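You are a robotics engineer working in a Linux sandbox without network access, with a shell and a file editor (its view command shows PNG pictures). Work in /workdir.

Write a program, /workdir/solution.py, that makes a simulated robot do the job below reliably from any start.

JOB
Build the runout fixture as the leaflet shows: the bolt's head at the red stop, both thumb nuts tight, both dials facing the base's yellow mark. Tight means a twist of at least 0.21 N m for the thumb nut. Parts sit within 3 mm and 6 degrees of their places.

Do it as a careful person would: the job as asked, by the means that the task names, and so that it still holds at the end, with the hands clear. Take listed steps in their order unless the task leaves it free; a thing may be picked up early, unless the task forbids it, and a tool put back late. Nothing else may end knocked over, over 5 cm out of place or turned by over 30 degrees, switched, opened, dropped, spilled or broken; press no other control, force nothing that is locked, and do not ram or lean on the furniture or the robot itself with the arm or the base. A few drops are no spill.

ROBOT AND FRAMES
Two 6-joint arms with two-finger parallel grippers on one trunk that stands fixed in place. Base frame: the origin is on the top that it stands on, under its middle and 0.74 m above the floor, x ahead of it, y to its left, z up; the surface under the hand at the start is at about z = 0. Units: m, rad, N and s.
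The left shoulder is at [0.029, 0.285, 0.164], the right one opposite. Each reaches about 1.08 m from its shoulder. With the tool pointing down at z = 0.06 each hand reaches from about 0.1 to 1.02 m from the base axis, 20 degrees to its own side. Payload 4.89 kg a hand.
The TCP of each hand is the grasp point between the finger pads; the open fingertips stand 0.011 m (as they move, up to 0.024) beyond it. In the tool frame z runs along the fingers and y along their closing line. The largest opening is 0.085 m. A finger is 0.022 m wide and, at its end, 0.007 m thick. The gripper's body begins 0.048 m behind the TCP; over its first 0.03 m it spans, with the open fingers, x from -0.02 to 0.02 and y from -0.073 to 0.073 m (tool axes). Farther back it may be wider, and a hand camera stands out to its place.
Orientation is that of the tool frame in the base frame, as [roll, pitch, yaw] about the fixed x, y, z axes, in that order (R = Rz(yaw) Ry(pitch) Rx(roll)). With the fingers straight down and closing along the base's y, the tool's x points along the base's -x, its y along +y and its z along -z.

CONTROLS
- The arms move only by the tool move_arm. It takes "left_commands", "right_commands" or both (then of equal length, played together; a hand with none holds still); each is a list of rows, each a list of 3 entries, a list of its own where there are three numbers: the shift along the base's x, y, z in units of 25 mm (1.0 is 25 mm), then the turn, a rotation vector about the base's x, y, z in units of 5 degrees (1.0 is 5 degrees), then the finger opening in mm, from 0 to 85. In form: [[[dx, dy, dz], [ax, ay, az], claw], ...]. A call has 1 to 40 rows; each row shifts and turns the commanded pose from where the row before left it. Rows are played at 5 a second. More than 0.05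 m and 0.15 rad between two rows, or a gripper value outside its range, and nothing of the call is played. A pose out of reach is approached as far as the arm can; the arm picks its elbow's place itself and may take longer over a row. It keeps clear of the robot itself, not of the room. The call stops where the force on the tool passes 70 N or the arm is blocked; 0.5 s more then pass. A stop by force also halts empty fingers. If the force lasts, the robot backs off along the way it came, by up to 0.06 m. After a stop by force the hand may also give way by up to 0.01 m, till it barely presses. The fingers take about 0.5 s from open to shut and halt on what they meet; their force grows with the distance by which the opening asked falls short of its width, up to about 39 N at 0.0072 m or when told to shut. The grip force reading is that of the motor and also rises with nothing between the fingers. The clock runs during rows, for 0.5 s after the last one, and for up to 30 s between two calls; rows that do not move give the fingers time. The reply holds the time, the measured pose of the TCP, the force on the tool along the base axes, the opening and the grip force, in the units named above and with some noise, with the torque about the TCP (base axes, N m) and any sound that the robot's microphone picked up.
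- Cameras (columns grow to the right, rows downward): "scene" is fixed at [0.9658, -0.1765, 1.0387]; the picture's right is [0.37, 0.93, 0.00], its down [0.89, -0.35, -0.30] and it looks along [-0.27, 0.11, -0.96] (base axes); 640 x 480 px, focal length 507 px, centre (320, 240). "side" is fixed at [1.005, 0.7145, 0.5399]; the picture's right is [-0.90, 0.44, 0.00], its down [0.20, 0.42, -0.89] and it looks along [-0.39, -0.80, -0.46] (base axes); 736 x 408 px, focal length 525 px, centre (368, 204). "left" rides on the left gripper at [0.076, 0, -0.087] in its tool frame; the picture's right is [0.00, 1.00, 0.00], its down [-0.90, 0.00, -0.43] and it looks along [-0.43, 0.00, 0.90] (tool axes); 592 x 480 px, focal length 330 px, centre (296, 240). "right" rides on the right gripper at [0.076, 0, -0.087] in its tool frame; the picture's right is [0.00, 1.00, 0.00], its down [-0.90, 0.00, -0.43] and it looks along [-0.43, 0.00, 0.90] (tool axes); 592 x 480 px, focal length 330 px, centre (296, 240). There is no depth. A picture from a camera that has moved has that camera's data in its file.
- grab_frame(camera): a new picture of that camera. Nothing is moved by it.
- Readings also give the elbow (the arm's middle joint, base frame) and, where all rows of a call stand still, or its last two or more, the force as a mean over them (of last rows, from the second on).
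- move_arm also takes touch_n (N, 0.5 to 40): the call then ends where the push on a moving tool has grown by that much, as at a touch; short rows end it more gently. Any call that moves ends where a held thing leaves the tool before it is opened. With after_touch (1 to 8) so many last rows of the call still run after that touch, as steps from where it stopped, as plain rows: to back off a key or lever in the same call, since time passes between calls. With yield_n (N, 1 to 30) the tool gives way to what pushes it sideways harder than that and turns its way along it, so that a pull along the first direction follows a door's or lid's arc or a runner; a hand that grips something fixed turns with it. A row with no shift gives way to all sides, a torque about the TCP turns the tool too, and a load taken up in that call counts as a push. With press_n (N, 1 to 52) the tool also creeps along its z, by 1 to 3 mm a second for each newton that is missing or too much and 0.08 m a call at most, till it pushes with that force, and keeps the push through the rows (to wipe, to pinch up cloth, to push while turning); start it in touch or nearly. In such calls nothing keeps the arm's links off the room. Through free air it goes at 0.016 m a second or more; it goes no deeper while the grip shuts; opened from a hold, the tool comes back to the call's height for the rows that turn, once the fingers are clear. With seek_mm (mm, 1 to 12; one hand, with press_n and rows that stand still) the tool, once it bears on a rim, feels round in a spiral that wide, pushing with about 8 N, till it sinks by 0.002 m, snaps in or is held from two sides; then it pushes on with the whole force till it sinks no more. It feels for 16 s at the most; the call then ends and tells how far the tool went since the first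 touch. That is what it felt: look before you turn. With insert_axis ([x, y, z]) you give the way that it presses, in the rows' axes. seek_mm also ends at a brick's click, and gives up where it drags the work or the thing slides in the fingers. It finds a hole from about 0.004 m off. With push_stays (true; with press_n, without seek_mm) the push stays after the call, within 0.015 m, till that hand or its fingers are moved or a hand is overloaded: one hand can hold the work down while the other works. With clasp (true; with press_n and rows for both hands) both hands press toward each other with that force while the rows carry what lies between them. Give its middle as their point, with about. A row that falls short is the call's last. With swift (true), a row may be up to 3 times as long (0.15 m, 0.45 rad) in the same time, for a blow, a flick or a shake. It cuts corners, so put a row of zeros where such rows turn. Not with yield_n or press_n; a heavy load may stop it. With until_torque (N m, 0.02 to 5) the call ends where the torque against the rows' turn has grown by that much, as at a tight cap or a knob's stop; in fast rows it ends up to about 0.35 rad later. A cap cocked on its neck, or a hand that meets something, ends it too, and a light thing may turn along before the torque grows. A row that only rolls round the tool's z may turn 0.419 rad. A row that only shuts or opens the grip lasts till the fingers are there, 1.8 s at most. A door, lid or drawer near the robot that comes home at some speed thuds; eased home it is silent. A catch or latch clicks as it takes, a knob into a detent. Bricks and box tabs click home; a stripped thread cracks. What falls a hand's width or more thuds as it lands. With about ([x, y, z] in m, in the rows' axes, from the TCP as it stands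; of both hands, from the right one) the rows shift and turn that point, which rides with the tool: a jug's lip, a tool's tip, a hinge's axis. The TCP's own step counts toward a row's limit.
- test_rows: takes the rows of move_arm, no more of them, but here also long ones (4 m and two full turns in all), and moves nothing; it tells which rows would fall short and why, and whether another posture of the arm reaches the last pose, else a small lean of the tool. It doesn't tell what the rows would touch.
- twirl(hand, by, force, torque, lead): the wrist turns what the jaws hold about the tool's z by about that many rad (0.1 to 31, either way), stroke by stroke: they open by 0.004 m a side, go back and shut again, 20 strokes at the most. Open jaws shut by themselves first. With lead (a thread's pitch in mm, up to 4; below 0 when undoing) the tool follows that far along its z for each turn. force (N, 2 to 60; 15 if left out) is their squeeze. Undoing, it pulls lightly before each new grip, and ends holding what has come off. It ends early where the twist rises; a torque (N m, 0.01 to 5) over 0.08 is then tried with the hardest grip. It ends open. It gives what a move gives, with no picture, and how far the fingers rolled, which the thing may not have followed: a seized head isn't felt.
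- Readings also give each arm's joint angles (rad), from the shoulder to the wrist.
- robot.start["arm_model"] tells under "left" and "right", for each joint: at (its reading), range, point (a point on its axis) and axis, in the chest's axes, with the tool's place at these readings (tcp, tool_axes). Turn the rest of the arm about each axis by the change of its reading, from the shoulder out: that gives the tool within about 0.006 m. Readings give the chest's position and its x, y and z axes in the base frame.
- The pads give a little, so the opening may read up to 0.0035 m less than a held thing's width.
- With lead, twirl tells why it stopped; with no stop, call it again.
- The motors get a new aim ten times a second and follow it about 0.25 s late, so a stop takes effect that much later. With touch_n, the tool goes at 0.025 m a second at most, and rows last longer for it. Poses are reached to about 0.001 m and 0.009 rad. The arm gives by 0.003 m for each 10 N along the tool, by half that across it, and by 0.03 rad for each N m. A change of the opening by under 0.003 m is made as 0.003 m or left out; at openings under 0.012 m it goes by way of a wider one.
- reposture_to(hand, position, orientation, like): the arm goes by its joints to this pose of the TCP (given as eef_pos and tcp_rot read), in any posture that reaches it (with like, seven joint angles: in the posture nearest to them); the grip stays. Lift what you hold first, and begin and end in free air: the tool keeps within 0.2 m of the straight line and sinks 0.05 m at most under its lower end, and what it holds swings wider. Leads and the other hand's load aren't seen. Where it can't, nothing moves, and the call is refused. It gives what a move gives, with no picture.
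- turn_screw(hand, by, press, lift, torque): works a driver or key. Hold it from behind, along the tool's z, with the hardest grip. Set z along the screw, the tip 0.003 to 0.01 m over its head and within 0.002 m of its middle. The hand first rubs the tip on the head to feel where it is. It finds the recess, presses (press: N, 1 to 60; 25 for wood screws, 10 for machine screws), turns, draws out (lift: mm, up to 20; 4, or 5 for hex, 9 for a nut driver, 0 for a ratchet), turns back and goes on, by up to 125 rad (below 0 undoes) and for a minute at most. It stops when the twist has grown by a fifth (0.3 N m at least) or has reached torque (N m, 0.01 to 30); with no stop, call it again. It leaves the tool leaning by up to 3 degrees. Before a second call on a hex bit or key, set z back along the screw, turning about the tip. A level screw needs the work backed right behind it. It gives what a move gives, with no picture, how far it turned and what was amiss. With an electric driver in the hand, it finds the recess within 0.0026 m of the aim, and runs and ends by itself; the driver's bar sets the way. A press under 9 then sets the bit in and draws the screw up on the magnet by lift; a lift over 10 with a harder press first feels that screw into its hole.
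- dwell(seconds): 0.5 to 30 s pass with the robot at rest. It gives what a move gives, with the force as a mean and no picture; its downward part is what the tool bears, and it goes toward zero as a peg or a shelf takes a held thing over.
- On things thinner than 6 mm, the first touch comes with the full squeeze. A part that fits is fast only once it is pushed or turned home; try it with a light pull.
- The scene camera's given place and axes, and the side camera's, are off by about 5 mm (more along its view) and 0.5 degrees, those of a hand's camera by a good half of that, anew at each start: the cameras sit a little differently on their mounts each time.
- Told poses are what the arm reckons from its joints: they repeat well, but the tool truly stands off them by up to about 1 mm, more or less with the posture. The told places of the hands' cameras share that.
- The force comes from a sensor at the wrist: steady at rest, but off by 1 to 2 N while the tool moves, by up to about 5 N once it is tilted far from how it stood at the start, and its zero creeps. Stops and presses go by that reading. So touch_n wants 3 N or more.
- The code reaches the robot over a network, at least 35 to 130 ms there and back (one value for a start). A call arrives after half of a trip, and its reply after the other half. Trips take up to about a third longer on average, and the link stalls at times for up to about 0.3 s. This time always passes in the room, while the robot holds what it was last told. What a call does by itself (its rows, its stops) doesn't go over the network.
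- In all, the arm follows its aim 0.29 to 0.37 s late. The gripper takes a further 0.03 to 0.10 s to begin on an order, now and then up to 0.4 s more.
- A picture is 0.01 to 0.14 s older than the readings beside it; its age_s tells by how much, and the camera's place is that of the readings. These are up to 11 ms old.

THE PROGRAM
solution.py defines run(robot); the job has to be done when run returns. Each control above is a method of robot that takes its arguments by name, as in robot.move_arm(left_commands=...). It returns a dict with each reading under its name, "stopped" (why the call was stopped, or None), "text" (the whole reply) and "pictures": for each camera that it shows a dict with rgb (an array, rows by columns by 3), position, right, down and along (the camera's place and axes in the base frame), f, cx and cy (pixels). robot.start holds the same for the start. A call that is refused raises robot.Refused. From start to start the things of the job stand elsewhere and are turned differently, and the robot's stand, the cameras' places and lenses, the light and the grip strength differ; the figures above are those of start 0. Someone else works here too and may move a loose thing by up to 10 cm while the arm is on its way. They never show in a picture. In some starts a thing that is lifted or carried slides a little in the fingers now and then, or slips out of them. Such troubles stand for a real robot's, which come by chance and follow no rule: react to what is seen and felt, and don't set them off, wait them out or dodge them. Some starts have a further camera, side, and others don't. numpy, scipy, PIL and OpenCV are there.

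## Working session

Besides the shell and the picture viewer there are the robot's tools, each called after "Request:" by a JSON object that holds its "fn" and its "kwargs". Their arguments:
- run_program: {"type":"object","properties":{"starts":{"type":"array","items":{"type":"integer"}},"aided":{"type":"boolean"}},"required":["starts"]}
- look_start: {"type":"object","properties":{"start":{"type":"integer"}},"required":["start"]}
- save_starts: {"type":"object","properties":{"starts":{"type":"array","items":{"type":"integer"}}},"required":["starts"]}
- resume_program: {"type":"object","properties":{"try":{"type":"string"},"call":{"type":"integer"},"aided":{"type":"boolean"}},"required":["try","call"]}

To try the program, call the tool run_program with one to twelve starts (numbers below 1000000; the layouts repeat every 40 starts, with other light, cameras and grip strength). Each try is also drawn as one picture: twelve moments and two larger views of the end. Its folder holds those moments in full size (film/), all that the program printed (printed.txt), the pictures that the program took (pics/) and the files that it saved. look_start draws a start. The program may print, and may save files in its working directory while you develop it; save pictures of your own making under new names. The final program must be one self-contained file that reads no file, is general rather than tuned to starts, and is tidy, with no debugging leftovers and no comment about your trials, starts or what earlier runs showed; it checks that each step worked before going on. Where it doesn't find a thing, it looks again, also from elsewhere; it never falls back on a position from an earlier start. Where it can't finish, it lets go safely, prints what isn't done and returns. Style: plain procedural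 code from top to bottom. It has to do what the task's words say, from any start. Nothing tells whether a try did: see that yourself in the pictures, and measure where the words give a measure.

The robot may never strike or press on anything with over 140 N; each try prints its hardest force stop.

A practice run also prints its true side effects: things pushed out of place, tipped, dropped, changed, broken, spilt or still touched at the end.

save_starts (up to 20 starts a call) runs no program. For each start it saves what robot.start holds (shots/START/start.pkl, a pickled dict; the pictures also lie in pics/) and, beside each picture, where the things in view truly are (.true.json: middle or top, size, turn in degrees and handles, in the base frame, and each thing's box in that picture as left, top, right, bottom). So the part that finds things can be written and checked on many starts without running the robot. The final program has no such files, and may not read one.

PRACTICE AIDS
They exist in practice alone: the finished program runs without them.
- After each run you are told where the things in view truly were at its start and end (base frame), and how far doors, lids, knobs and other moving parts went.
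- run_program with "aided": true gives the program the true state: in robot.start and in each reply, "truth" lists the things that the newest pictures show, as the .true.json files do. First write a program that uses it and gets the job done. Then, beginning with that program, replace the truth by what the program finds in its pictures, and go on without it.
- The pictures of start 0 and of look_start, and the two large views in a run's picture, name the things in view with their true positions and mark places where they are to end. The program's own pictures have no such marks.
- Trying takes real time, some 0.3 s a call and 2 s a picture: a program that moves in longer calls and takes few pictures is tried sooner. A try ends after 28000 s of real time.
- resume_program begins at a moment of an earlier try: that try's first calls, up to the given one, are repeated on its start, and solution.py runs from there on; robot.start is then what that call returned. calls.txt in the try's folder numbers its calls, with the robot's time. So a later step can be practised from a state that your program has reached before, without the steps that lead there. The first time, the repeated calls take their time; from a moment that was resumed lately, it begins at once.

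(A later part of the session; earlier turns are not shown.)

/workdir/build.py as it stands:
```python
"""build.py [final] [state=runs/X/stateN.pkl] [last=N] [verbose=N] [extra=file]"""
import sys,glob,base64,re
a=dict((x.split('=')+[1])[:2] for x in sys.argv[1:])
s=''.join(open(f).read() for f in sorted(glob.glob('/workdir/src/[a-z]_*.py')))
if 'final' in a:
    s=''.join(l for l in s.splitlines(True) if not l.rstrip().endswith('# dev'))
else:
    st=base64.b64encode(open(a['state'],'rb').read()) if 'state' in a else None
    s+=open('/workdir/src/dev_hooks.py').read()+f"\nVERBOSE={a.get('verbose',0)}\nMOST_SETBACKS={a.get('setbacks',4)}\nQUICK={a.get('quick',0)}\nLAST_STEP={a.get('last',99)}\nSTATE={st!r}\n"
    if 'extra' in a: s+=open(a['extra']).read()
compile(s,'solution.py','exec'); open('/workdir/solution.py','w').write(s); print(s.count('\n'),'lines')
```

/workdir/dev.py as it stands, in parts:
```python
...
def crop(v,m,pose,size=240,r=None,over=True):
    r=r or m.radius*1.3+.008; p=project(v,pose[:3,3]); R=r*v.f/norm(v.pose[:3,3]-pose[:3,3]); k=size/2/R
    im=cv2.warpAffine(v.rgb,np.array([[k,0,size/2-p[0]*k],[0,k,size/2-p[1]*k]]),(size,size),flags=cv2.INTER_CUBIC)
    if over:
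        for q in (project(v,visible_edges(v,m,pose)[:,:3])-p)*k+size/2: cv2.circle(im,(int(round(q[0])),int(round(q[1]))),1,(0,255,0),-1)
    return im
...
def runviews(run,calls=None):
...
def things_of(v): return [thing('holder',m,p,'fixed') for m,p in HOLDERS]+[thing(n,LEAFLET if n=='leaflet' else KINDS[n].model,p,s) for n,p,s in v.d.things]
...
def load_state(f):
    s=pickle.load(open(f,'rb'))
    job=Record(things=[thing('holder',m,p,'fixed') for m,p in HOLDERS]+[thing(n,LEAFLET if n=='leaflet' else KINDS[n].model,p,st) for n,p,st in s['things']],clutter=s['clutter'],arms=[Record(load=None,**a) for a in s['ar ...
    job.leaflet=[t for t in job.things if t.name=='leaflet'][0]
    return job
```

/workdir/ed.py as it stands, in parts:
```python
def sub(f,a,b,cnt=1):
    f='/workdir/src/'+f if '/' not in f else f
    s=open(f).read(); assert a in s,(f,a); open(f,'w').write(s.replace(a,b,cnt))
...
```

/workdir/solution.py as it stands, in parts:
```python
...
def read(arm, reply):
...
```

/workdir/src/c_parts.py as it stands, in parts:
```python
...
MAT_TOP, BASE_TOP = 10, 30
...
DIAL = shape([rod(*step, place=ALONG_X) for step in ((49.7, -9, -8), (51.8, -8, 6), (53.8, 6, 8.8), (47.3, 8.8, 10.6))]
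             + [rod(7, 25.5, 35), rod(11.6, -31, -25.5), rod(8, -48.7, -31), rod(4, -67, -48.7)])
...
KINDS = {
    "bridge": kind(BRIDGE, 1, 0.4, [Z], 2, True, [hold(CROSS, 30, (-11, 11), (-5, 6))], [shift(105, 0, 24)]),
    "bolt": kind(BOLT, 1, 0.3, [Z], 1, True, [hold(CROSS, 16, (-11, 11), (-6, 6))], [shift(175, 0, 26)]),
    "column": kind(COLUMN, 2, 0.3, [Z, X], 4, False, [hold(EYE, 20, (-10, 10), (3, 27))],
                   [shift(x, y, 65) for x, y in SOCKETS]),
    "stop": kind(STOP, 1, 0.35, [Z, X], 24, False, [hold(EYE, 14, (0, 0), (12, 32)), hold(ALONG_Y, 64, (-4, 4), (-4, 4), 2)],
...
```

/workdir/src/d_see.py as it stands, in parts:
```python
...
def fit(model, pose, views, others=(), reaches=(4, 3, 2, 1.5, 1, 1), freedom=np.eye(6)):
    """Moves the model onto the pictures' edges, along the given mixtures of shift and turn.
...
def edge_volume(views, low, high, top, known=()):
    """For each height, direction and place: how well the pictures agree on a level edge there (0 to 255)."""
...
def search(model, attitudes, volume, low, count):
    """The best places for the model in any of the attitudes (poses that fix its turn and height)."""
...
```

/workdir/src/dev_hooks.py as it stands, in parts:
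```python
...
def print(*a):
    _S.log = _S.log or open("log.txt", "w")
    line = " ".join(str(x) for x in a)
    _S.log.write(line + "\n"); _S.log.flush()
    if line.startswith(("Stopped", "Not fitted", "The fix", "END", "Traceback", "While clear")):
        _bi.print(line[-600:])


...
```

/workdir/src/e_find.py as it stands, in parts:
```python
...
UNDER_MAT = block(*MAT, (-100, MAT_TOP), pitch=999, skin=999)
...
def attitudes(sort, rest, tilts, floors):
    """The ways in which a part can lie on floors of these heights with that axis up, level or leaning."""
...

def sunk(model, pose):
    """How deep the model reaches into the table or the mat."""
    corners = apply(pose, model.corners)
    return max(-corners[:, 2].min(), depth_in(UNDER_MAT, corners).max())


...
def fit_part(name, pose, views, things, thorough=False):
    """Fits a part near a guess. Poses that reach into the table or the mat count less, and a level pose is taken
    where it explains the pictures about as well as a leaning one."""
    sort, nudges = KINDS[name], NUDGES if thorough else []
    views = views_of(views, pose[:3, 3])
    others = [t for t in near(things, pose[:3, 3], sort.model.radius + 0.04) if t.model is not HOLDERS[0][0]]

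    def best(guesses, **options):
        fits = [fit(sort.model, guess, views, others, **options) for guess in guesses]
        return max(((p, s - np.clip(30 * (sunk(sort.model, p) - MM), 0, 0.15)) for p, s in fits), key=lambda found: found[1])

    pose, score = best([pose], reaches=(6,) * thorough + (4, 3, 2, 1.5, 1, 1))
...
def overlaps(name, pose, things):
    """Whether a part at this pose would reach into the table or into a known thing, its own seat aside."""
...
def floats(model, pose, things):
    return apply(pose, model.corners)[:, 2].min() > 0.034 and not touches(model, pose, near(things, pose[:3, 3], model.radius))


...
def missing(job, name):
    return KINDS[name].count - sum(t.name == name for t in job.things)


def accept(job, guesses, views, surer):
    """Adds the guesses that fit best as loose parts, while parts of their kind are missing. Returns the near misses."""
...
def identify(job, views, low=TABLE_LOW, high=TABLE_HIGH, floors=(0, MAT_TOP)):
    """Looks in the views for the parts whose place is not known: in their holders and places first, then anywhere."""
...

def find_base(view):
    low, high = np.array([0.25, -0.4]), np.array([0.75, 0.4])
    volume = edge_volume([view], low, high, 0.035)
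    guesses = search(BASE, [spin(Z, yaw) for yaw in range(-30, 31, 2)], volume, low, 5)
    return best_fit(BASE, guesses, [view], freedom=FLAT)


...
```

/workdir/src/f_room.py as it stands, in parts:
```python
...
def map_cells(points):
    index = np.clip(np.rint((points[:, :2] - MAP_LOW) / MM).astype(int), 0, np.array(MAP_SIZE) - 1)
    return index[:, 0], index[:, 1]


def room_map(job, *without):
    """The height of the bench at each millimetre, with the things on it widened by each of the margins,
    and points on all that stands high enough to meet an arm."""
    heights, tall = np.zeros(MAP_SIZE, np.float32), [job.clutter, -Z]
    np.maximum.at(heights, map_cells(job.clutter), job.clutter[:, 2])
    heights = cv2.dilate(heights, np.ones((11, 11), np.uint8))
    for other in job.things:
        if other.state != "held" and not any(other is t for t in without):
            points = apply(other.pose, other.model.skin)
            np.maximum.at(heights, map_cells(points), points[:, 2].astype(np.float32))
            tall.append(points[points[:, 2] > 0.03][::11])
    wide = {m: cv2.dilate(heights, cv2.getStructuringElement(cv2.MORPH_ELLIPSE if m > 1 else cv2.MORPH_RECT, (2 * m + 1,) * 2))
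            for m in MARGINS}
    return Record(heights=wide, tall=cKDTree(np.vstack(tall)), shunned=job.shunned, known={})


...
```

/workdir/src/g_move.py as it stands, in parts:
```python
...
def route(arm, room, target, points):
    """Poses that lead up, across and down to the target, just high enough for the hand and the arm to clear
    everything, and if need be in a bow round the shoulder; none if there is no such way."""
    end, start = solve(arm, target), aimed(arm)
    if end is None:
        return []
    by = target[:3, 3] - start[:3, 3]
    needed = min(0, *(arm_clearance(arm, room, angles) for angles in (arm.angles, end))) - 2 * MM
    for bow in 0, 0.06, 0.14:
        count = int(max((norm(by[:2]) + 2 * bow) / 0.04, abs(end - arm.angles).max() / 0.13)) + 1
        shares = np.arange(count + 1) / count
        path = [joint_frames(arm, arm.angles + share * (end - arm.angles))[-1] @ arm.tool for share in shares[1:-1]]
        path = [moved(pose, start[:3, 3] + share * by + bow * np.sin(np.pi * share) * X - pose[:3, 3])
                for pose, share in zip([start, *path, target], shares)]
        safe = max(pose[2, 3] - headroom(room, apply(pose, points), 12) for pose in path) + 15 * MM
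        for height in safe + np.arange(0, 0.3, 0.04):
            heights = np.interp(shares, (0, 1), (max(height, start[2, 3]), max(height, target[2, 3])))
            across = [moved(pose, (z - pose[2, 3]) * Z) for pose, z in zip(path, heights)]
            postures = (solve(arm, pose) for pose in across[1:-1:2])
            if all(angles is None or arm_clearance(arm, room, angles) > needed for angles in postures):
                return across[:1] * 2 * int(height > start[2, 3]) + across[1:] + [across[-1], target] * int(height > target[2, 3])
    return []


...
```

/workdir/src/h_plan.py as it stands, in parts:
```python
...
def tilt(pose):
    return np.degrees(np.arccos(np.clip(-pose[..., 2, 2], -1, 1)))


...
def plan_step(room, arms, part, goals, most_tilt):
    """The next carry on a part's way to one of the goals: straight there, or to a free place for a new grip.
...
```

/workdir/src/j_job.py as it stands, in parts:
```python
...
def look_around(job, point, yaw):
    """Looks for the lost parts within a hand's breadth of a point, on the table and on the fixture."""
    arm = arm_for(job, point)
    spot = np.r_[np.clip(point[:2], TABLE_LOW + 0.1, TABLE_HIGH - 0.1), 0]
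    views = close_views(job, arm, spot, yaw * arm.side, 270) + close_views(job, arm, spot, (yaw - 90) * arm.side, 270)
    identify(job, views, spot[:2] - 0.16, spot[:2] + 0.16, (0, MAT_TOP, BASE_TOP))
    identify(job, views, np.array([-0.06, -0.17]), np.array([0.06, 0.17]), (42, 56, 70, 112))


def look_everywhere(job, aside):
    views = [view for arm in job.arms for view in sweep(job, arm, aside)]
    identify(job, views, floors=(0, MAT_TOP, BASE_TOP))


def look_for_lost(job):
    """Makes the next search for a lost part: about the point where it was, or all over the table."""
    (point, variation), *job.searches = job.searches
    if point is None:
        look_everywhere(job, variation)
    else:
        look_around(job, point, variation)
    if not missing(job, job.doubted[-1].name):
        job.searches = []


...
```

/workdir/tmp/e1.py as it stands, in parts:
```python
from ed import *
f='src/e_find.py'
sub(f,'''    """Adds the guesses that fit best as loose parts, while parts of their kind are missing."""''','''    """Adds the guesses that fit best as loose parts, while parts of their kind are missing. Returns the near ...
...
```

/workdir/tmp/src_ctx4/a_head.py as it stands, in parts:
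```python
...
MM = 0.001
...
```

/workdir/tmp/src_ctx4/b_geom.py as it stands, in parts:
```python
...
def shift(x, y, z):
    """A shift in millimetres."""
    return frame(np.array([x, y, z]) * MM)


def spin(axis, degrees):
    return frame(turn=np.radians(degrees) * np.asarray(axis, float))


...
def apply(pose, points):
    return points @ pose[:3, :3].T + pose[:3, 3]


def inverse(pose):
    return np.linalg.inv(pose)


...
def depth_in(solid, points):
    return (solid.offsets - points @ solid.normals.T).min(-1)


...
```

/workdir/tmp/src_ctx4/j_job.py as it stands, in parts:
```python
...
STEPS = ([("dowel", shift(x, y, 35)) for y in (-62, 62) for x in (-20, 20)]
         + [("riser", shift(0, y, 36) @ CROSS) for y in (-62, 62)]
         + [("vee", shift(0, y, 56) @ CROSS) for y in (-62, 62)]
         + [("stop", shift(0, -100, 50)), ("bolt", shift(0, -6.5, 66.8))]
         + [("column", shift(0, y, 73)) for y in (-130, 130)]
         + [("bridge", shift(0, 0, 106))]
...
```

View /workdir/tmp/a.png

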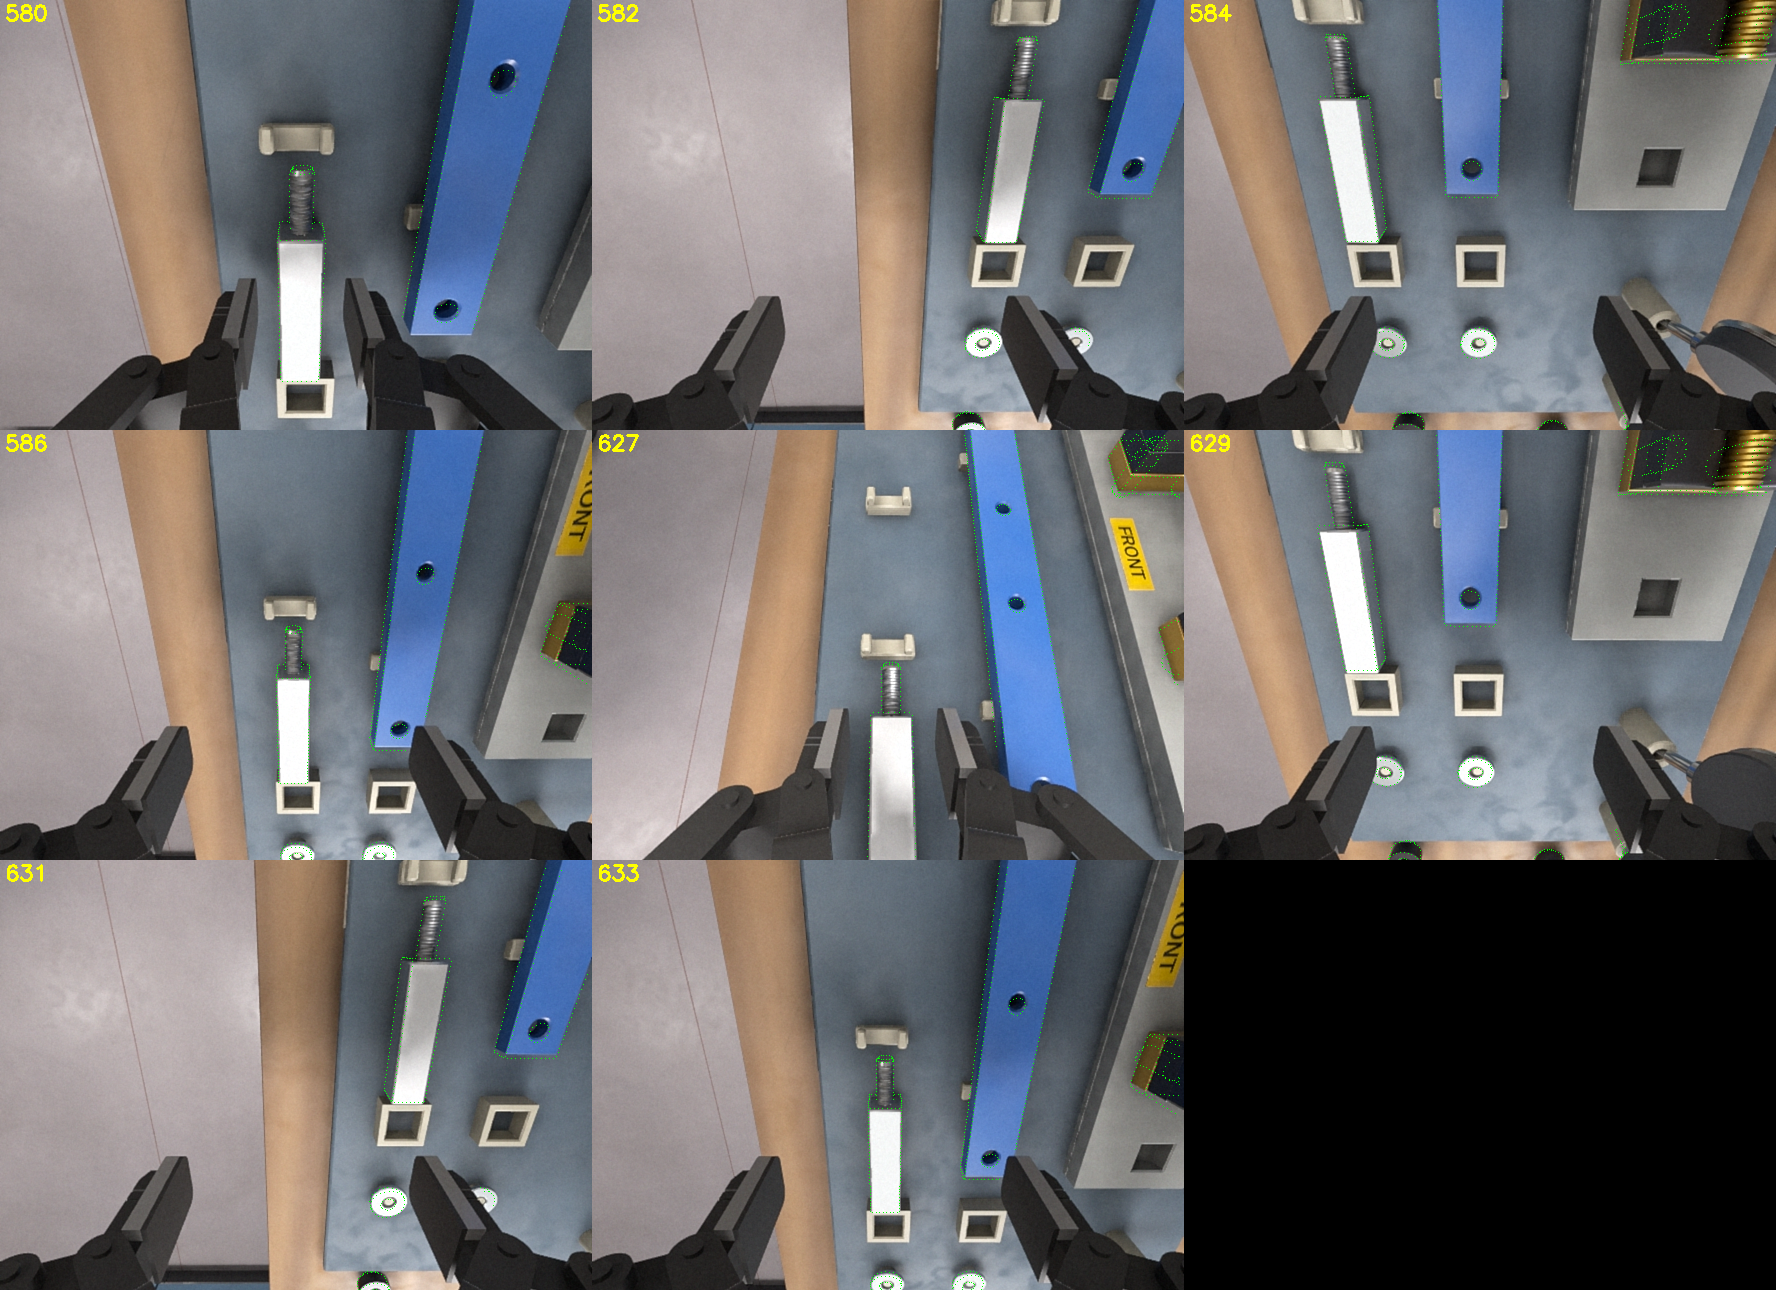

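```bash
cd /workdir && sed -n 104,121p runs/025_start13/log.txt | cut -c1-330; grep -h "plan dial" -A9 runs/025_start*/log.txt | grep "lowered\|touch_n': 4" | grep -o " w[0-9.]*" | sort | uniq -c | tr '\n' ' '; grep -h "slide " runs/025_*/log.txt | grep -v "d\[0. 0. 0.\]" | awk '{print $4}' | sort | uniq -c; for d in runs/025_*; do echo $d $(grep "slide " $d/log.txt | grep -v "d\[0. 0. 0.\]" | wc -l) $(grep -c sought $d/log.txt); done
```

```text
  #217 t351 r n7 {'press_n': 36, 'yield_n': 1.5} at[ 18.8 -62.5  76.2] err[-0.3 -0.2 11.3] F[-0.2 -0.9 36.5] T[-3.  8.  2.] g22.7 w0.0  
  #217 t351 pushed dowel at[ 18.8 -62.5  76.2] d[-1.2 -0.5 -0.1] r[ 0.  -0.4 -0. ] s36.00
  #219 t353 glance dowel at[ 20.9 -62.9  34.9] d[ 0.9 -0.9  0. ] r[ 0.   0.  -0.6] s0.43
CHECKPOINT call 219 done 2 t353 cpu117 missing []
  #225 t359 located riser at[  37.8 -250.6   16. ] d[ 0.2 -0.2 -0. ] r[ 0.  -0.   0.1] s0.70
  #225 t359 located dowel at[  91.8 -255.8   27. ] d[-0.  -0.3  0. ] r[-0.  -0.  -5.9] s0.57
plan dowel right True 0.4 0.0 0.0 12 28 28 [ 0.  0. 21.]
  #227 t361 glance dowel at[  91.9 -255.8   27. ] d[ 0. -0.  0.] r[ 0.   0.  -2.8] s0.52
  #228 t364 r n7 {'touch_n': 6} at[  90.8 -255.8   48.1] err[-1.1 -0.   0.1] F[0.3 0.4 1.3] T[-6.  4. -1.] g0.1 w27.6  
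  #233 t370 slide dowel at[ 3.4  0.  26.5] d[4.1 0.  5.2] r[  0.  -17.8   0. ] s0.32
  #235 t372 slide dowel at[ 3.4  0.  26.5] d[0. 0. 0.] r[0. 0. 0.] s0.30
  #236 t375 r n10 {'touch_n': 4} at[-12.4  69.7  80.4] err[-0.4 -0.3 24.2] F[ 0.  -0.5  0.3] T[ 5. -1.  1.] g32.5 w12.0 stopped in row 6 (right hand): the force on the tool changed by as much as was asked; the commanded pose now lies on the row's line, as far along as the tool got 
  #236 t375 lowered dowel at[-12.4  69.7  80.4] d[-0.4 -0.3 21.2] r[-0.2  0.3 -0. ] s0.00
  #237 t377 r n8 {'press_n': 16, 'yield_n': 1.5, 'insert_axis': [0, 0, -1]} at[-12.2  70.2  61.7] err[  0.2   0.5 -18.7] F[0.2 0.2 3.1] T[ 0. -1.  2.] g32.6 w11.5  
  #237 t377 pressed dowel at[-12.2  70.2  61.7] d[-0.2  0.2  2.5] r[-0.2  0.1  0. ] s0.00
  #242 t383 r n4 {'touch_n': 4} at[-19.9  62.3  76.9] err[0.1 0.3 0.6] F[-0.5 -0.1  0.7] T[ 3. -8.  3.] g26.5 w0.0  
  #243 t386 r n7 {'press_n': 20, 'yield_n': 1.5} at[-22.6  59.1  65.6] err[ -2.6  -2.9 -10.8] F[ 3.   2.7 18.9] T[  1. -13.   2.] g22.8 w0.0  
  #243 t386 pushed dowel at[-22.6  59.1  65.6] d[ -2.6  -2.9 -10.7] r[ 0.3 -0.6 -0.1] s20.00
     52  w       1  w18.6      10  w18.7       7  w18.8       4  w18.9       5  w51.9       5  w52.0       5  w52.1       1  w52.4       1  w52.7       1  w52.8       1  w53.2       3  w53.4       2  w53.5       2  w53.6       1  w53.7       3  w54.0       1 bolt
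      9 column
     17 dial
      2 dowel
      2 vee
      1 washer
runs/025_start10 1 1
runs/025_start13 4 2
runs/025_start15 0 2
runs/025_start16 0 0
runs/025_start17 3 0
runs/025_start18 4 0
runs/025_start20 2 1
runs/025_start22 1 1
runs/025_start23 2 2
runs/025_start25 2 0
runs/025_start26 2 0
runs/025_start9 11 3
```

```bash
cd /workdir && cat > t58.py <<'E'
from dev import *
run=sys.argv[1]; calls=[int(c) for c in sys.argv[2].split(',')]
V=runviews(run,set(calls)); rows=[]
for over in (False,True):
    row=[]
    for c,v in V.items():
        m=KINDS[v.d.load].model; pose=v.pose@inverse(v.d.grip@v.d.mount)
        im=crop(v,m,pose,400,m.radius+.02,over); cv2.putText(im,str(c),(5,20),0,.7,(255,255,0),2); row.append(im)
    rows.append(np.hstack(row))
Image.fromarray(np.vstack(rows)).save('tmp/a.png')
E
python t58.py 025_start13 230,233,235
```

```text
(no output)
```

View /workdir/tmp/a.png

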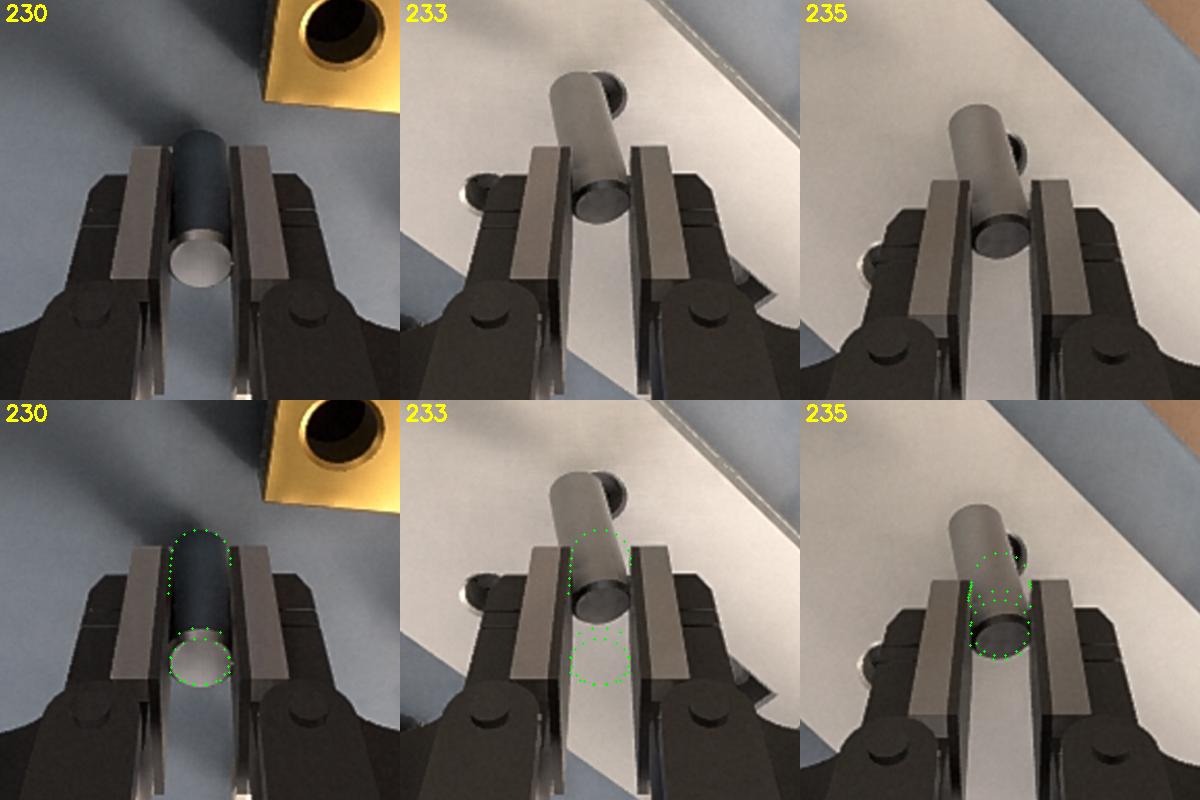

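```bash
cd /workdir && cat t30.py t29.py; cat > t59.py <<'E'
from dev import *
run='025_start9'
V=runviews(run,{458,460,462,464,466,468}); W=list(V.values()); T=things_of(W[0])
t=time.time(); res=[]
for tip in range(0,360,60):
  for yaw in range(0,180,15):
    g=shift(-15,225,50)@spin(Z,tip)@spin(X,13)@shift(0,0,48.7)@spin(Z,yaw-tip)
    res.append((*fit_part('dial',g,W,T),tip,yaw))
res.sort(key=lambda r:-r[1]); print(time.time()-t)
for g,s,a,b in res[:12]: print(g[:3,3]*1000,np.round(g[2,:3]*100),round(s,2),a,b,apply(g,np.array([0,0,-.0487]))*1000,overlaps('dial',g,T),floats(DIAL,g,T))
E
python t59.py
```

```text
from dev import *
L=pickle.load(open('tmp/locs.pkl','rb'))
names=sys.argv[1].split(',')
for i,o in enumerate(L):
    if o['name'] not in names and names!=['all']: continue
    vs=list(runviews(o['run'],set(o['calls'])).values())
    T=things_of(vs[0]); part=min([t for t in T if t.name==o['name']],key=lambda t:norm(t.pose[:3,3]-o['at']))
    T=[t for t in T if t is not part]; p0,s0=fit_part(o['name'],part.pose,vs,T); t=time.time(); pose,s=fit_part(o['name'],part.pose,vs,T,True)
    c=KINDS[o['name']].model.corners; mid=lambda p:apply(p,(c.min(0)+c.max(0))/2)
    tr=o['truth']; tl=lambda p:round(np.degrees(np.arccos(np.clip(p[2,2],-1,1))))
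    bad=tr and (norm(mid(pose)-tr[0])>1.6*MM or min(abs(tl(pose)-tr[1]),abs(180-tl(pose)-tr[1]))>3)
    if abs(s-s0)>.015 or norm(mid(pose)-mid(p0))>.8*MM or bad or s<KINDS[o['name']].sure+.08:
        print(i,o['run'][4:],o['calls'][-1],o['name'],len(views_of(vs,pose[:3,3])),pose[:3,3]*1000,'s%.2f -> %.2f'%(s0,s),'low %.1f'%(apply(pose,c)[:,2].min()*1000),tr and ((mid(p0)-tr[0])*1000,(mid(pose)-tr[0])*1000,tl(p0),tl(pose),tr[1]),'%.1fs'%(time.time()-t),flush=True)
from dev import *
L=pickle.load(open('tmp/locs.pkl','rb'))
rows=[]
for i in map(int,sys.argv[1:]):
    o=L[i]
    vs=list(runviews(o['run'],set(o['calls'])).values())
    T=things_of(vs[0]); part=min([t for t in T if t.name==o['name']],key=lambda t:norm(t.pose[:3,3]-o['at']))
    T=[t for t in T if t is not part]; pose,s=fit_part(o['name'],part.pose,vs,T,True)
    print(i,pose[:3,3]*1000,s,[ (v.call,v.d.width) for v in vs])
    rows.append(np.hstack([crop(v,part.model,pose,300,over=False) for v in vs[:1]]+[crop(v,part.model,pose,300) for v in vs]))
Image.fromarray(np.vstack(rows)).save('tmp/a.png')
9.028233051300049
[ -6.6 219.9  97.4] [ 25. -11.  96.] 0.21 60 150 [-14.2 230.7  50.5] False False
[ -5.6 219.6  97.3] [23.  7. 97.] 0.19 60 135 [-15.9 225.   50.1] False False
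[-14.3 214.3  97.1] [  3. -23.  97.] 0.19 0 165 [-12.8 225.5  49.7] False False
[ -6.4 219.7  98.1] [23. -5. 97.] 0.19 60 165 [-16.5 225.1  50.8] False False
[-14.8 214.   97.9] [ 12. -21.  97.] 0.19 0 150 [-14.7 225.8  50.6] False False
[-15.6 213.7  97.4] [ 20. -12.  97.] 0.18 0 120 [-15.5 225.1  50.1] False False
[ -6.1 219.3  97.3] [ 20. -13.  97.] 0.18 60 0 [-16.  225.3  50. ] False False
[ -5.2 230.5  98.3] [17. 15. 97.] 0.18 120 165 [-15.3 225.9  50.9] False False
[ -5.1 230.5  95.6] [ -9. -17.  98.] 0.18 120 150 [-12.9 225.5  47.8] True False
[-24.5 219.7  98.3] [-16. -17.  97.] 0.17 300 165 [-15.  225.9  50.9] False False
[ -5.7 219.5  97.3] [ 17. -17.  97.] 0.16 60 15 [-15.8 225.1  50. ] False False
[ -5.6 231.5  98.3] [19. 12. 97.] 0.16 120 0 [-15.3 225.8  50.9] False False
```

```bash
cd /workdir && cat > t59.py <<'E'
from dev import *
run='025_start9'
V=runviews(run,{458,460,462,464,466,468}); W=list(V.values()); T=things_of(W[0])
t=time.time(); res=[]
for tip in range(0,360,30):
 for lean in (8,16):
  for yaw in range(0,360,30):
    g=shift(-15,225,50)@spin(Z,tip)@spin(X,lean)@shift(0,0,48.7)@spin(Z,yaw-tip)
    res.append((*fit(DIAL,g,W,(),(8,6,4,3,2,1.5,1)),tip,yaw))
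res.sort(key=lambda r:-r[1]); print(time.time()-t)
for g,s,a,b in res[:6]: print(g[:3,3]*1000,np.round(g[2,:3]*100),round(s,2),a,b,apply(g,np.array([0,0,-.0487]))*1000,overlaps('dial',g,T),floats(DIAL,g,T))
g,s=fit_part('dial',res[0][0],W,T,True); print(g[:3,3]*1000,np.round(g[2,:3]*100),round(s,2),apply(g,np.array([0,0,-.0487]))*1000,overlaps('dial',g,T),floats(DIAL,g,T))
Image.fromarray(np.hstack([crop(v,DIAL,g,280,.07) for v in W])).save('tmp/a.png')
pickle.dump(g,open('tmp/perch9.pkl','wb'))
E
python t59.py
```

```text
17.3319308757782
[-15.8 206.3  96.8] [-18.  24.  95.] 0.37 0 330 [-16.7 220.9  50.4] False False
[-14.8 208.2  93.8] [ 13. -22.  97.] 0.26 0 150 [-14.8 220.5  46.6] True False
[-21.5 211.6  94.7] [ 8. 29. 95.] 0.23 330 330 [-10.8 221.4  48.2] True False
[ -9.6 211.8  97.1] [ 23. -11.  97.] 0.23 30 150 [-16.  222.5  50. ] False False
[-17.  210.5  97.7] [-24.  17.  95.] 0.22 0 300 [-15.7 224.9  51.2] False False
[-20.7 211.9  94.8] [-12. -27.  96.] 0.21 330 180 [-14.  224.5  48.2] True False
[-14.9 204.8  97. ] [ 20. -29.  94.] 0.56 [-14.9 221.8  51.3] False False
```

View /workdir/tmp/a.png

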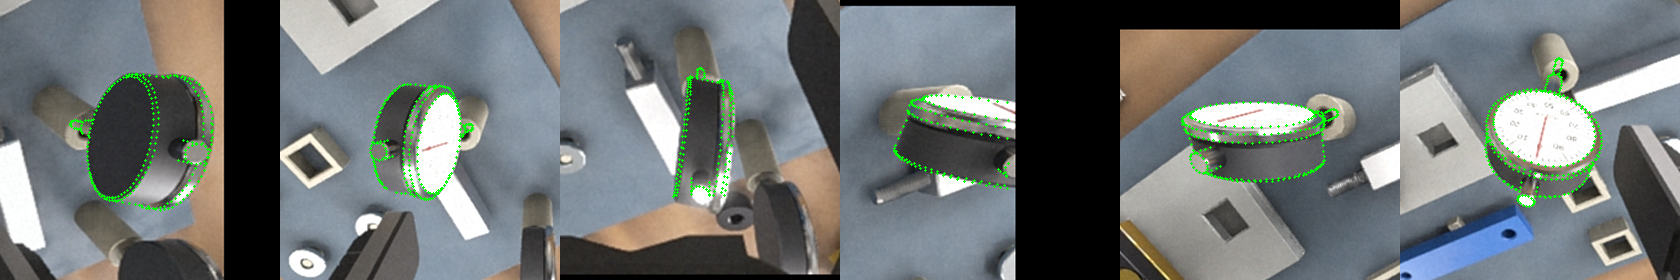

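```bash
cd /workdir && cat > tmp/e3.py <<'E'
from ed import *
f='src/e_find.py'
sub(f,'''    """Fits a part near a guess. Poses that reach into the table or the mat count less, and a level pose is taken
    where it explains the pictures about as well as a leaning one."""''','''    """Fits a part near a guess. Poses that reach into the table, the mat or a holder count less, and a level pose is
    taken where it explains the pictures about as well as a leaning one."""''')
sub(f,'''    def best(guesses, **options):
        fits = [fit(sort.model, guess, views, others, **options) for guess in guesses]
        return max(((p, s - np.clip(30 * (sunk(sort.model, p) - MM), 0, 0.15)) for p, s in fits), key=lambda found: found[1])
''','''    def best(guesses, **options):
        fits = [fit(sort.model, guess, views, others, **options) for guess in guesses]
        return max(((p, s - intrusion(name, p, others)) for p, s in fits), key=lambda found: found[1])
''')
sub(f,'''def sunk(model, pose):
    """How deep the model reaches into the table or the mat."""
    corners = apply(pose, model.corners)
    return max(-corners[:, 2].min(), depth_in(UNDER_MAT, corners).max())
''','''def intrusion(name, pose, others):
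    """What is taken off a part's score for reaching into the table, the mat or a holder."""
    corners = apply(pose, KINDS[name].model.corners)
    sunk = max(-corners[:, 2].min(), depth_in(UNDER_MAT, corners).max())
    return np.clip(30 * (sunk - MM) + 0.18 * overlaps(name, pose, [t for t in others if t.name == "holder"]), 0, 0.15)
''')
sub(f,'''def find_base(view):''','''def identify_perched(job, views):
    """Looks for a dial that leans in a post or in the bridge with only its plunger in the hole."""
    for corners, floor in ([(-0.07, 0.17), (0.04, 0.37)], 33), ([(-0.06, -0.09), (0.06, 0.09)], 95):
        if missing(job, "dial"):
            low, high = np.array(corners)
            volume = edge_volume(views, low, high, (floor + 105) * MM, job.things)
            poses = search(DIAL, attitudes(KINDS["dial"], Z, (10, 20), (floor,)), volume, low, 4)
            accept(job, [("dial", pose) for pose in poses], views, 0.03)


def find_base(view):''')
f='src/j_job.py'
sub(f,'''(42, 56, 70, 112))
''','''(42, 56, 70, 112))
    identify_perched(job, views)
''')
sub(f,'''    identify(job, views, floors=(0, MAT_TOP, BASE_TOP))
''','''    identify(job, views, floors=(0, MAT_TOP, BASE_TOP))
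    identify_perched(job, views)
''')
f='src/f_room.py'
sub(f,'''    and points on all that stands high enough to meet an arm."""''','''    and points on all that stands high enough to meet an arm. A part that is being looked for counts where it last was."""''')
sub(f,'''    for other in job.things:
        if other.state != "held" and not any(other is t for t in without):
            points = apply(other.pose, other.model.skin)
            np.maximum.at(heights, map_cells(points), points[:, 2].astype(np.float32))
            tall.append(points[points[:, 2] > 0.03][::11])
''','''    standing = [t for t in job.things if t.state != "held" and not any(t is other for other in without)]
    for other in standing + job.doubted[-1:] * bool(job.searches):
        points = apply(other.pose, other.model.skin)
        np.maximum.at(heights, map_cells(points), points[:, 2].astype(np.float32))
        tall.append(points[points[:, 2] > 0.03][::11])
''')
f='src/j_job.py'
sub(f,'''    (point, variation), *job.searches = job.searches
    if point is None:
        look_everywhere(job, variation)
    else:
        look_around(job, point, variation)
    if not missing(job, job.doubted[-1].name):
        job.searches = []
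''','''    point, variation = job.searches[0]
    try:
        if point is None:
            look_everywhere(job, variation)
        else:
            look_around(job, point, variation)
    finally:
        job.searches = job.searches[1:] if missing(job, job.doubted[-1].name) else []
''')
sub('src/g_move.py','''12) for pose in path) + 15 * MM''','''12) for pose in path) + (30 if arm.load else 15) * MM''')
sub('dev.py','shunned=[],doubted=[])\n    job.leaflet','shunned=[],doubted=[],searches=[])\n    job.leaflet')
E
PYTHONPATH=. python tmp/e3.py; cat > t60.py <<'E'
from dev import *
run='025_start9'
job=load_state(f'runs/{run}/state468.pkl')
for calls in ({458,460,462,464,466,468},set(range(469,519))):
    W=list(runviews(run,calls).values()); t=time.time(); n=len(job.things)
    identify_perched(job,W)
    print(time.time()-t,[(x.pose[:3,3]*1000,x.pose[2,:3],fit_part('dial',x.pose,W,job.things[:n])[1]) for x in job.things[n:]])
    for p in job.things[n:]:
        pl=plan_step(room_map(job,p),job.arms,p,[STEPS[-1][1]],0)
        print('plan',pl and (pl.arm.name,pl.final,round(pl.cost,1),pl.width,tilt(pl.start@pl.grip).round(),tilt(pl.goal@pl.grip).round()))
    job.things=job.things[:n]
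for calls in ({582,584,586},{629,631,633}):
    W=list(runviews(run,calls).values()); T=things_of(W[0]); part=[t for t in T if t.name=='column' and t.state=='loose'][0]
    p,s=fit_part('column',part.pose,W,[t for t in T if t is not part],True); print(part.pose[:3,3]*1000,p[:3,3]*1000,s)
E
python t60.py; timeout 500 python t30.py all > tmp/t30_new.txt; wc -l tmp/t30_new.txt; cut -c1-200 tmp/t30_new.txt | head -50
```

```text
1.886920690536499 [(array([-14.9, 204.8,  97. ]), array([ 0.2, -0.3,  0.9]), np.float64(0.5552282941577522))]
46 tmp/t30_new.txt
0 start0 83 column 1 [169.5 198.1  65. ] s0.53 -> 0.56 low 10.0 (array([-0.5,  1.1,  0. ]), array([-0.5,  1.1,  0. ]), 0, 0, 0) 0.7s
1 start0 83 dial 3 [230.7 201.7  15.4] s0.49 -> 0.48 low 0.4 (array([-0.4,  1.5,  0.6]), array([-0.4,  1.5,  0.6]), 102, 102, 102) 1.4s
11 start0 206 dowel 3 [ -18.7 -380.2    5.9] s0.46 -> 0.47 low -0.1 (array([0.3, 0.8, 0. ]), array([ 0.3,  0.8, -0.1]), 90, 90, 90) 0.5s
13 start0 248 stop 1 [ -35.  -261.5   42. ] s0.61 -> 0.63 low 10.0 (array([0.1, 0.5, 0. ]), array([0. , 0.5, 0. ]), 0, 0, 0) 0.3s
24 start0 402 bolt 3 [176.1   0.2  26. ] s0.55 -> 0.56 low 14.1 (array([ 0.1,  0.2, -0. ]), array([ 0.1,  0.2, -0. ]), 0, 0, 90) 1.2s
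30 start0 509 washer 3 [169.3 266.5  20. ] s0.55 -> 0.55 low 18.0 (array([-0.7,  1.5,  0. ]), array([-0.7,  1.5,  0. ]), 0, 0, 0) 0.3s
31 start0 528 nut 3 [ 76.9 336.4  18. ] s0.54 -> 0.56 low 10.0 None 0.8s
37 start0 619 nut 3 [  0.6 131.1 132.8] s0.53 -> 0.55 low 124.0 None 0.8s
40 start4 83 dial 3 [-64.8 367.7  19. ] s0.52 -> 0.54 low 10.0 (array([ 8.1, -2.1, -0.2]), array([ 1.8,  0.1, -0.2]), 90, 90, 90) 3.7s
42 start4 103 dial 3 [-64.8 370.1  15.9] s0.27 -> 0.48 low -0.1 (array([ 3.6, -4. , -1.2]), array([ 1. ,  0.2, -0.4]), 90, 104, 105) 4.8s
43 start4 120 dial 3 [ 52.9 314.   19. ] s0.44 -> 0.48 low 10.0 (array([-1. , -1.5, -0.2]), array([ 0.3, -0.5, -0.2]), 90, 90, 90) 3.4s
45 start4 146 dowel 3 [  68.  -102.2   27. ] s0.44 -> 0.47 low 10.0 (array([ 0. , -0.2,  0. ]), array([ 0. , -0.2,  0. ]), 0, 0, 0) 0.6s
48 start4 169 dowel 3 [  70.  -216.2   27. ] s0.52 -> 0.54 low 10.0 (array([-0. , -0.2,  0. ]), array([-0. , -0.2,  0. ]), 0, 0, 0) 0.7s
54 start4 256 riser 3 [ -25.9 -350.3   16. ] s0.68 -> 0.68 low 10.0 (array([ 0.4, -0.3, -0.8]), array([ 0.1, -0.3,  0. ]), 1, 0, 0) 0.5s
59 start4 335 bolt 3 [175.5  -0.2  26. ] s0.58 -> 0.58 low 14.1 (array([-0.5, -0.2, -0. ]), array([-0.5, -0.2, -0. ]), 0, 0, 90) 0.7s
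65 start4 417 washer 3 [101.  264.7  20. ] s0.52 -> 0.54 low 18.0 (array([ 1. , -0.3,  0. ]), array([ 1. , -0.3,  0. ]), 0, 0, 0) 0.6s
68 start4 454 nut 3 [137.4 312.5  18. ] s0.50 -> 0.54 low 10.0 None 0.6s
74 start4 547 nut 3 [   0.4 -130.   132.3] s0.49 -> 0.52 low 123.6 None 0.9s
75 start4 554 nut 3 [  1.6 130.7 130.7] s0.52 -> 0.55 low 121.8 None 1.1s
85 start2 169 stop 3 [ -35.3 -262.2   42. ] s0.62 -> 0.64 low 10.0 (array([-0.2, -0.2,  0. ]), array([-0.3, -0.2,  0. ]), 0, 0, 0) 0.9s
87 start2 194 dowel 3 [ 234.5 -275.4    5.9] s0.55 -> 0.57 low -0.1 (array([-0.5, -0.5, -0. ]), array([-0.5, -0.4, -0.1]), 90, 90, 90) 0.5s
90 start2 254 riser 3 [ 119.  -367.7   13.9] s0.59 -> 0.61 low -0.7 (array([-0.2, -0.3,  0.2]), array([-0. , -0.7, -0.1]), 14, 15, 14) 0.8s
102 start8 101 washer 3 [ 99.8 264.7  20. ] s0.51 -> 0.53 low 18.0 (array([-0.1, -0.4,  0. ]), array([-0.2, -0.3,  0. ]), 0, 0, 0) 1.2s
123 start8 354 bolt 3 [175.6   0.1  26. ] s0.59 -> 0.59 low 14.1 (array([-0.4,  0.1, -0. ]), array([-0.4,  0.1, -0. ]), 0, 0, 90) 1.1s
128 start8 428 bolt 2 [ 0.4 -6.6 67.1] s0.57 -> 0.57 low 55.1 (array([0.4, 0.4, 0.1]), array([0.4, 0.4, 0.1]), 5, 5, 90) 0.5s
129 start8 435 column 3 [   0.8 -130.2   72.9] s0.43 -> 0.44 low 17.9 (array([-0.5,  0.1, -0.2]), array([ 0.8, -0.2, -0.1]), 1, 0, 0) 1.5s
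130 start8 441 bolt 3 [ 0.5 -7.  66.9] s0.58 -> 0.58 low 54.4 (array([ 0.5, -0. , -0.1]), array([ 0.5, -0. , -0.1]), 4, 4, 90) 0.8s
153 start8 876 dial 3 [-13.8 224.4  81.2] s0.11 -> 0.13 low 17.9 None 2.3s
154 start8 896 dial 3 [-14.   28.6 103.6] s0.19 -> 0.20 low 68.6 None 3.9s
155 start8 964 dial 1 [-15.1 314.5  81. ] s0.40 -> 0.50 low 14.0 None 1.5s
156 start8 964 dial 3 [-17.9 256.1  35.7] s0.23 -> 0.49 low 9.2 (array([0. , 1.1, 0.1]), array([ 0. ,  0.4, -0.8]), 133, 131, 131) 3.7s
166 start8 1237 nut 3 [ -5.1 132.4 130.1] s0.25 -> 0.32 low 119.2 None 1.0s
171 start14 123 dial 3 [-22.8 314.2  84.1] s0.07 -> 0.15 low 24.7 None 3.5s
175 start14 184 dial 3 [-17.5 320.8  81.3] s-0.08 -> 0.12 low 47.8 None 5.4s
179 start14 241 dial 3 [-15.3 314.9  81. ] s0.20 -> 0.55 low 14.0 None 3.8s
181 start14 261 dowel 3 [  -5.2 -195.    27. ] s0.52 -> 0.54 low 10.0 (array([-0.2, -0.1,  0. ]), array([-0.2, -0. ,  0. ]), 0, 0, 0) 0.6s
184 start14 310 dowel 2 [ 231.  -262.4   17. ] s0.50 -> 0.52 low 0.0 (array([-0.1, -0.4,  0. ]), array([ 0. , -0.4,  0. ]), 0, 0, 0) 0.5s
195 start14 455 bolt 3 [175.6  -0.1  26. ] s0.54 -> 0.54 low 14.1 (array([-0.4, -0.1, -0. ]), array([-0.4, -0.1, -0. ]), 0, 0, 90) 0.7s
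196 start14 475 column 3 [169.2 197.   65. ] s0.43 -> 0.45 low 10.0 (array([-0.5,  0. ,  0. ]), array([-0.8, -0. ,  0. ]), 0, 0, 0) 1.7s
201 start14 556 washer 3 [105.4 262.9  20.2] s0.47 -> 0.50 low 11.1 (array([-0.7, -0.4,  0.3]), array([-0.6, -0.1,  1.2]), 32, 35, 37) 0.4s
208 start14 695 nut 3 [234.1 351.2   8. ] s0.49 -> 0.53 low 0.0 None 0.6s
209 start14 713 nut 3 [  0.1 130.  133. ] s0.16 -> 0.51 low 124.2 None 1.5s
211 start19 104 nut 3 [114.  315.6  18. ] s0.57 -> 0.58 low 10.0 None 1.2s
217 start19 148 dowel 3 [  -4.7 -194.9   27. ] s0.50 -> 0.52 low 10.0 (array([0.4, 0. , 0. ]), array([0.3, 0.1, 0. ]), 0, 0, 0) 1.2s
229 start19 342 bolt 3 [175.8   0.3  26. ] s0.56 -> 0.56 low 14.1 (array([-0.2,  0.3, -0. ]), array([-0.2,  0.3, -0. ]), 0, 0, 90) 1.2s
243 start19 600 nut 3 [  0.4 130.  132.8] s0.50 -> 0.53 low 123.9 None 0.7sTraceback (most recent call last):
  File "/workdir/tmp/e3.py", line 74, in <module>
    sub('dev.py','shunned=[],doubted=[])\n    job.leaflet','shunned=[],doubted=[],searches=[])\n    job.leaflet')
    ~~~^^^^^^^^^^^^^^^^^^^^^^^^^^^^^^^^^^^^^^^^^^^^^^^^^^^^^^^^^^^^^^^^^^^^^^^^^^^^^^^^^^^^^^^^^^^^^^^^^^^^^^^^^^
  File "/workdir/ed.py", line 3, in sub
    s=open(f).read(); assert a in s,(f,a); open(f,'w').write(s.replace(a,b,cnt))
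      ~~~~^^^
FileNotFoundError: [Errno 2] No such file or directory: '/workdir/src/dev.py'
Traceback (most recent call last):
  File "/workdir/t60.py", line 9, in <module>
    pl=plan_step(room_map(job,p),job.arms,p,[STEPS[-1][1]],0)
                 ~~~~~~~~^^^^^^^
  File "<string>", line 767, in room_map
AttributeError: 'types.SimpleNamespace' object has no attribute 'searches'
```

```bash
cd /workdir && sed -i 's/shunned=\[\],doubted=\[\]/shunned=[],doubted=[],searches=[]/' dev.py && python t60.py && python build.py setbacks=14 && python - <<'E'
s=open('/workdir/solution.py').read()
exec(s)
E
```

```text
2.02449893951416 [(array([-14.9, 204.8,  97. ]), array([ 0.2, -0.3,  0.9]), np.float64(0.5552282941577522))]
plan ('left', True, np.float64(0.0), 19, np.float64(20.0), np.float64(0.0))
6.9269185066223145 [(array([-14.5, 204.4,  96.8]), array([ 0.2, -0.3,  0.9]), np.float64(0.5236288049383099))]
plan ('left', True, np.float64(-0.0), 19, np.float64(20.0), np.float64(0.0))
[173. 119.  20.] [172.9 119.3  20. ] 0.4916576009481495
[172.6 119.1  20.3] [172.5 120.9  20. ] 0.4752225542043205
1924 lines
```

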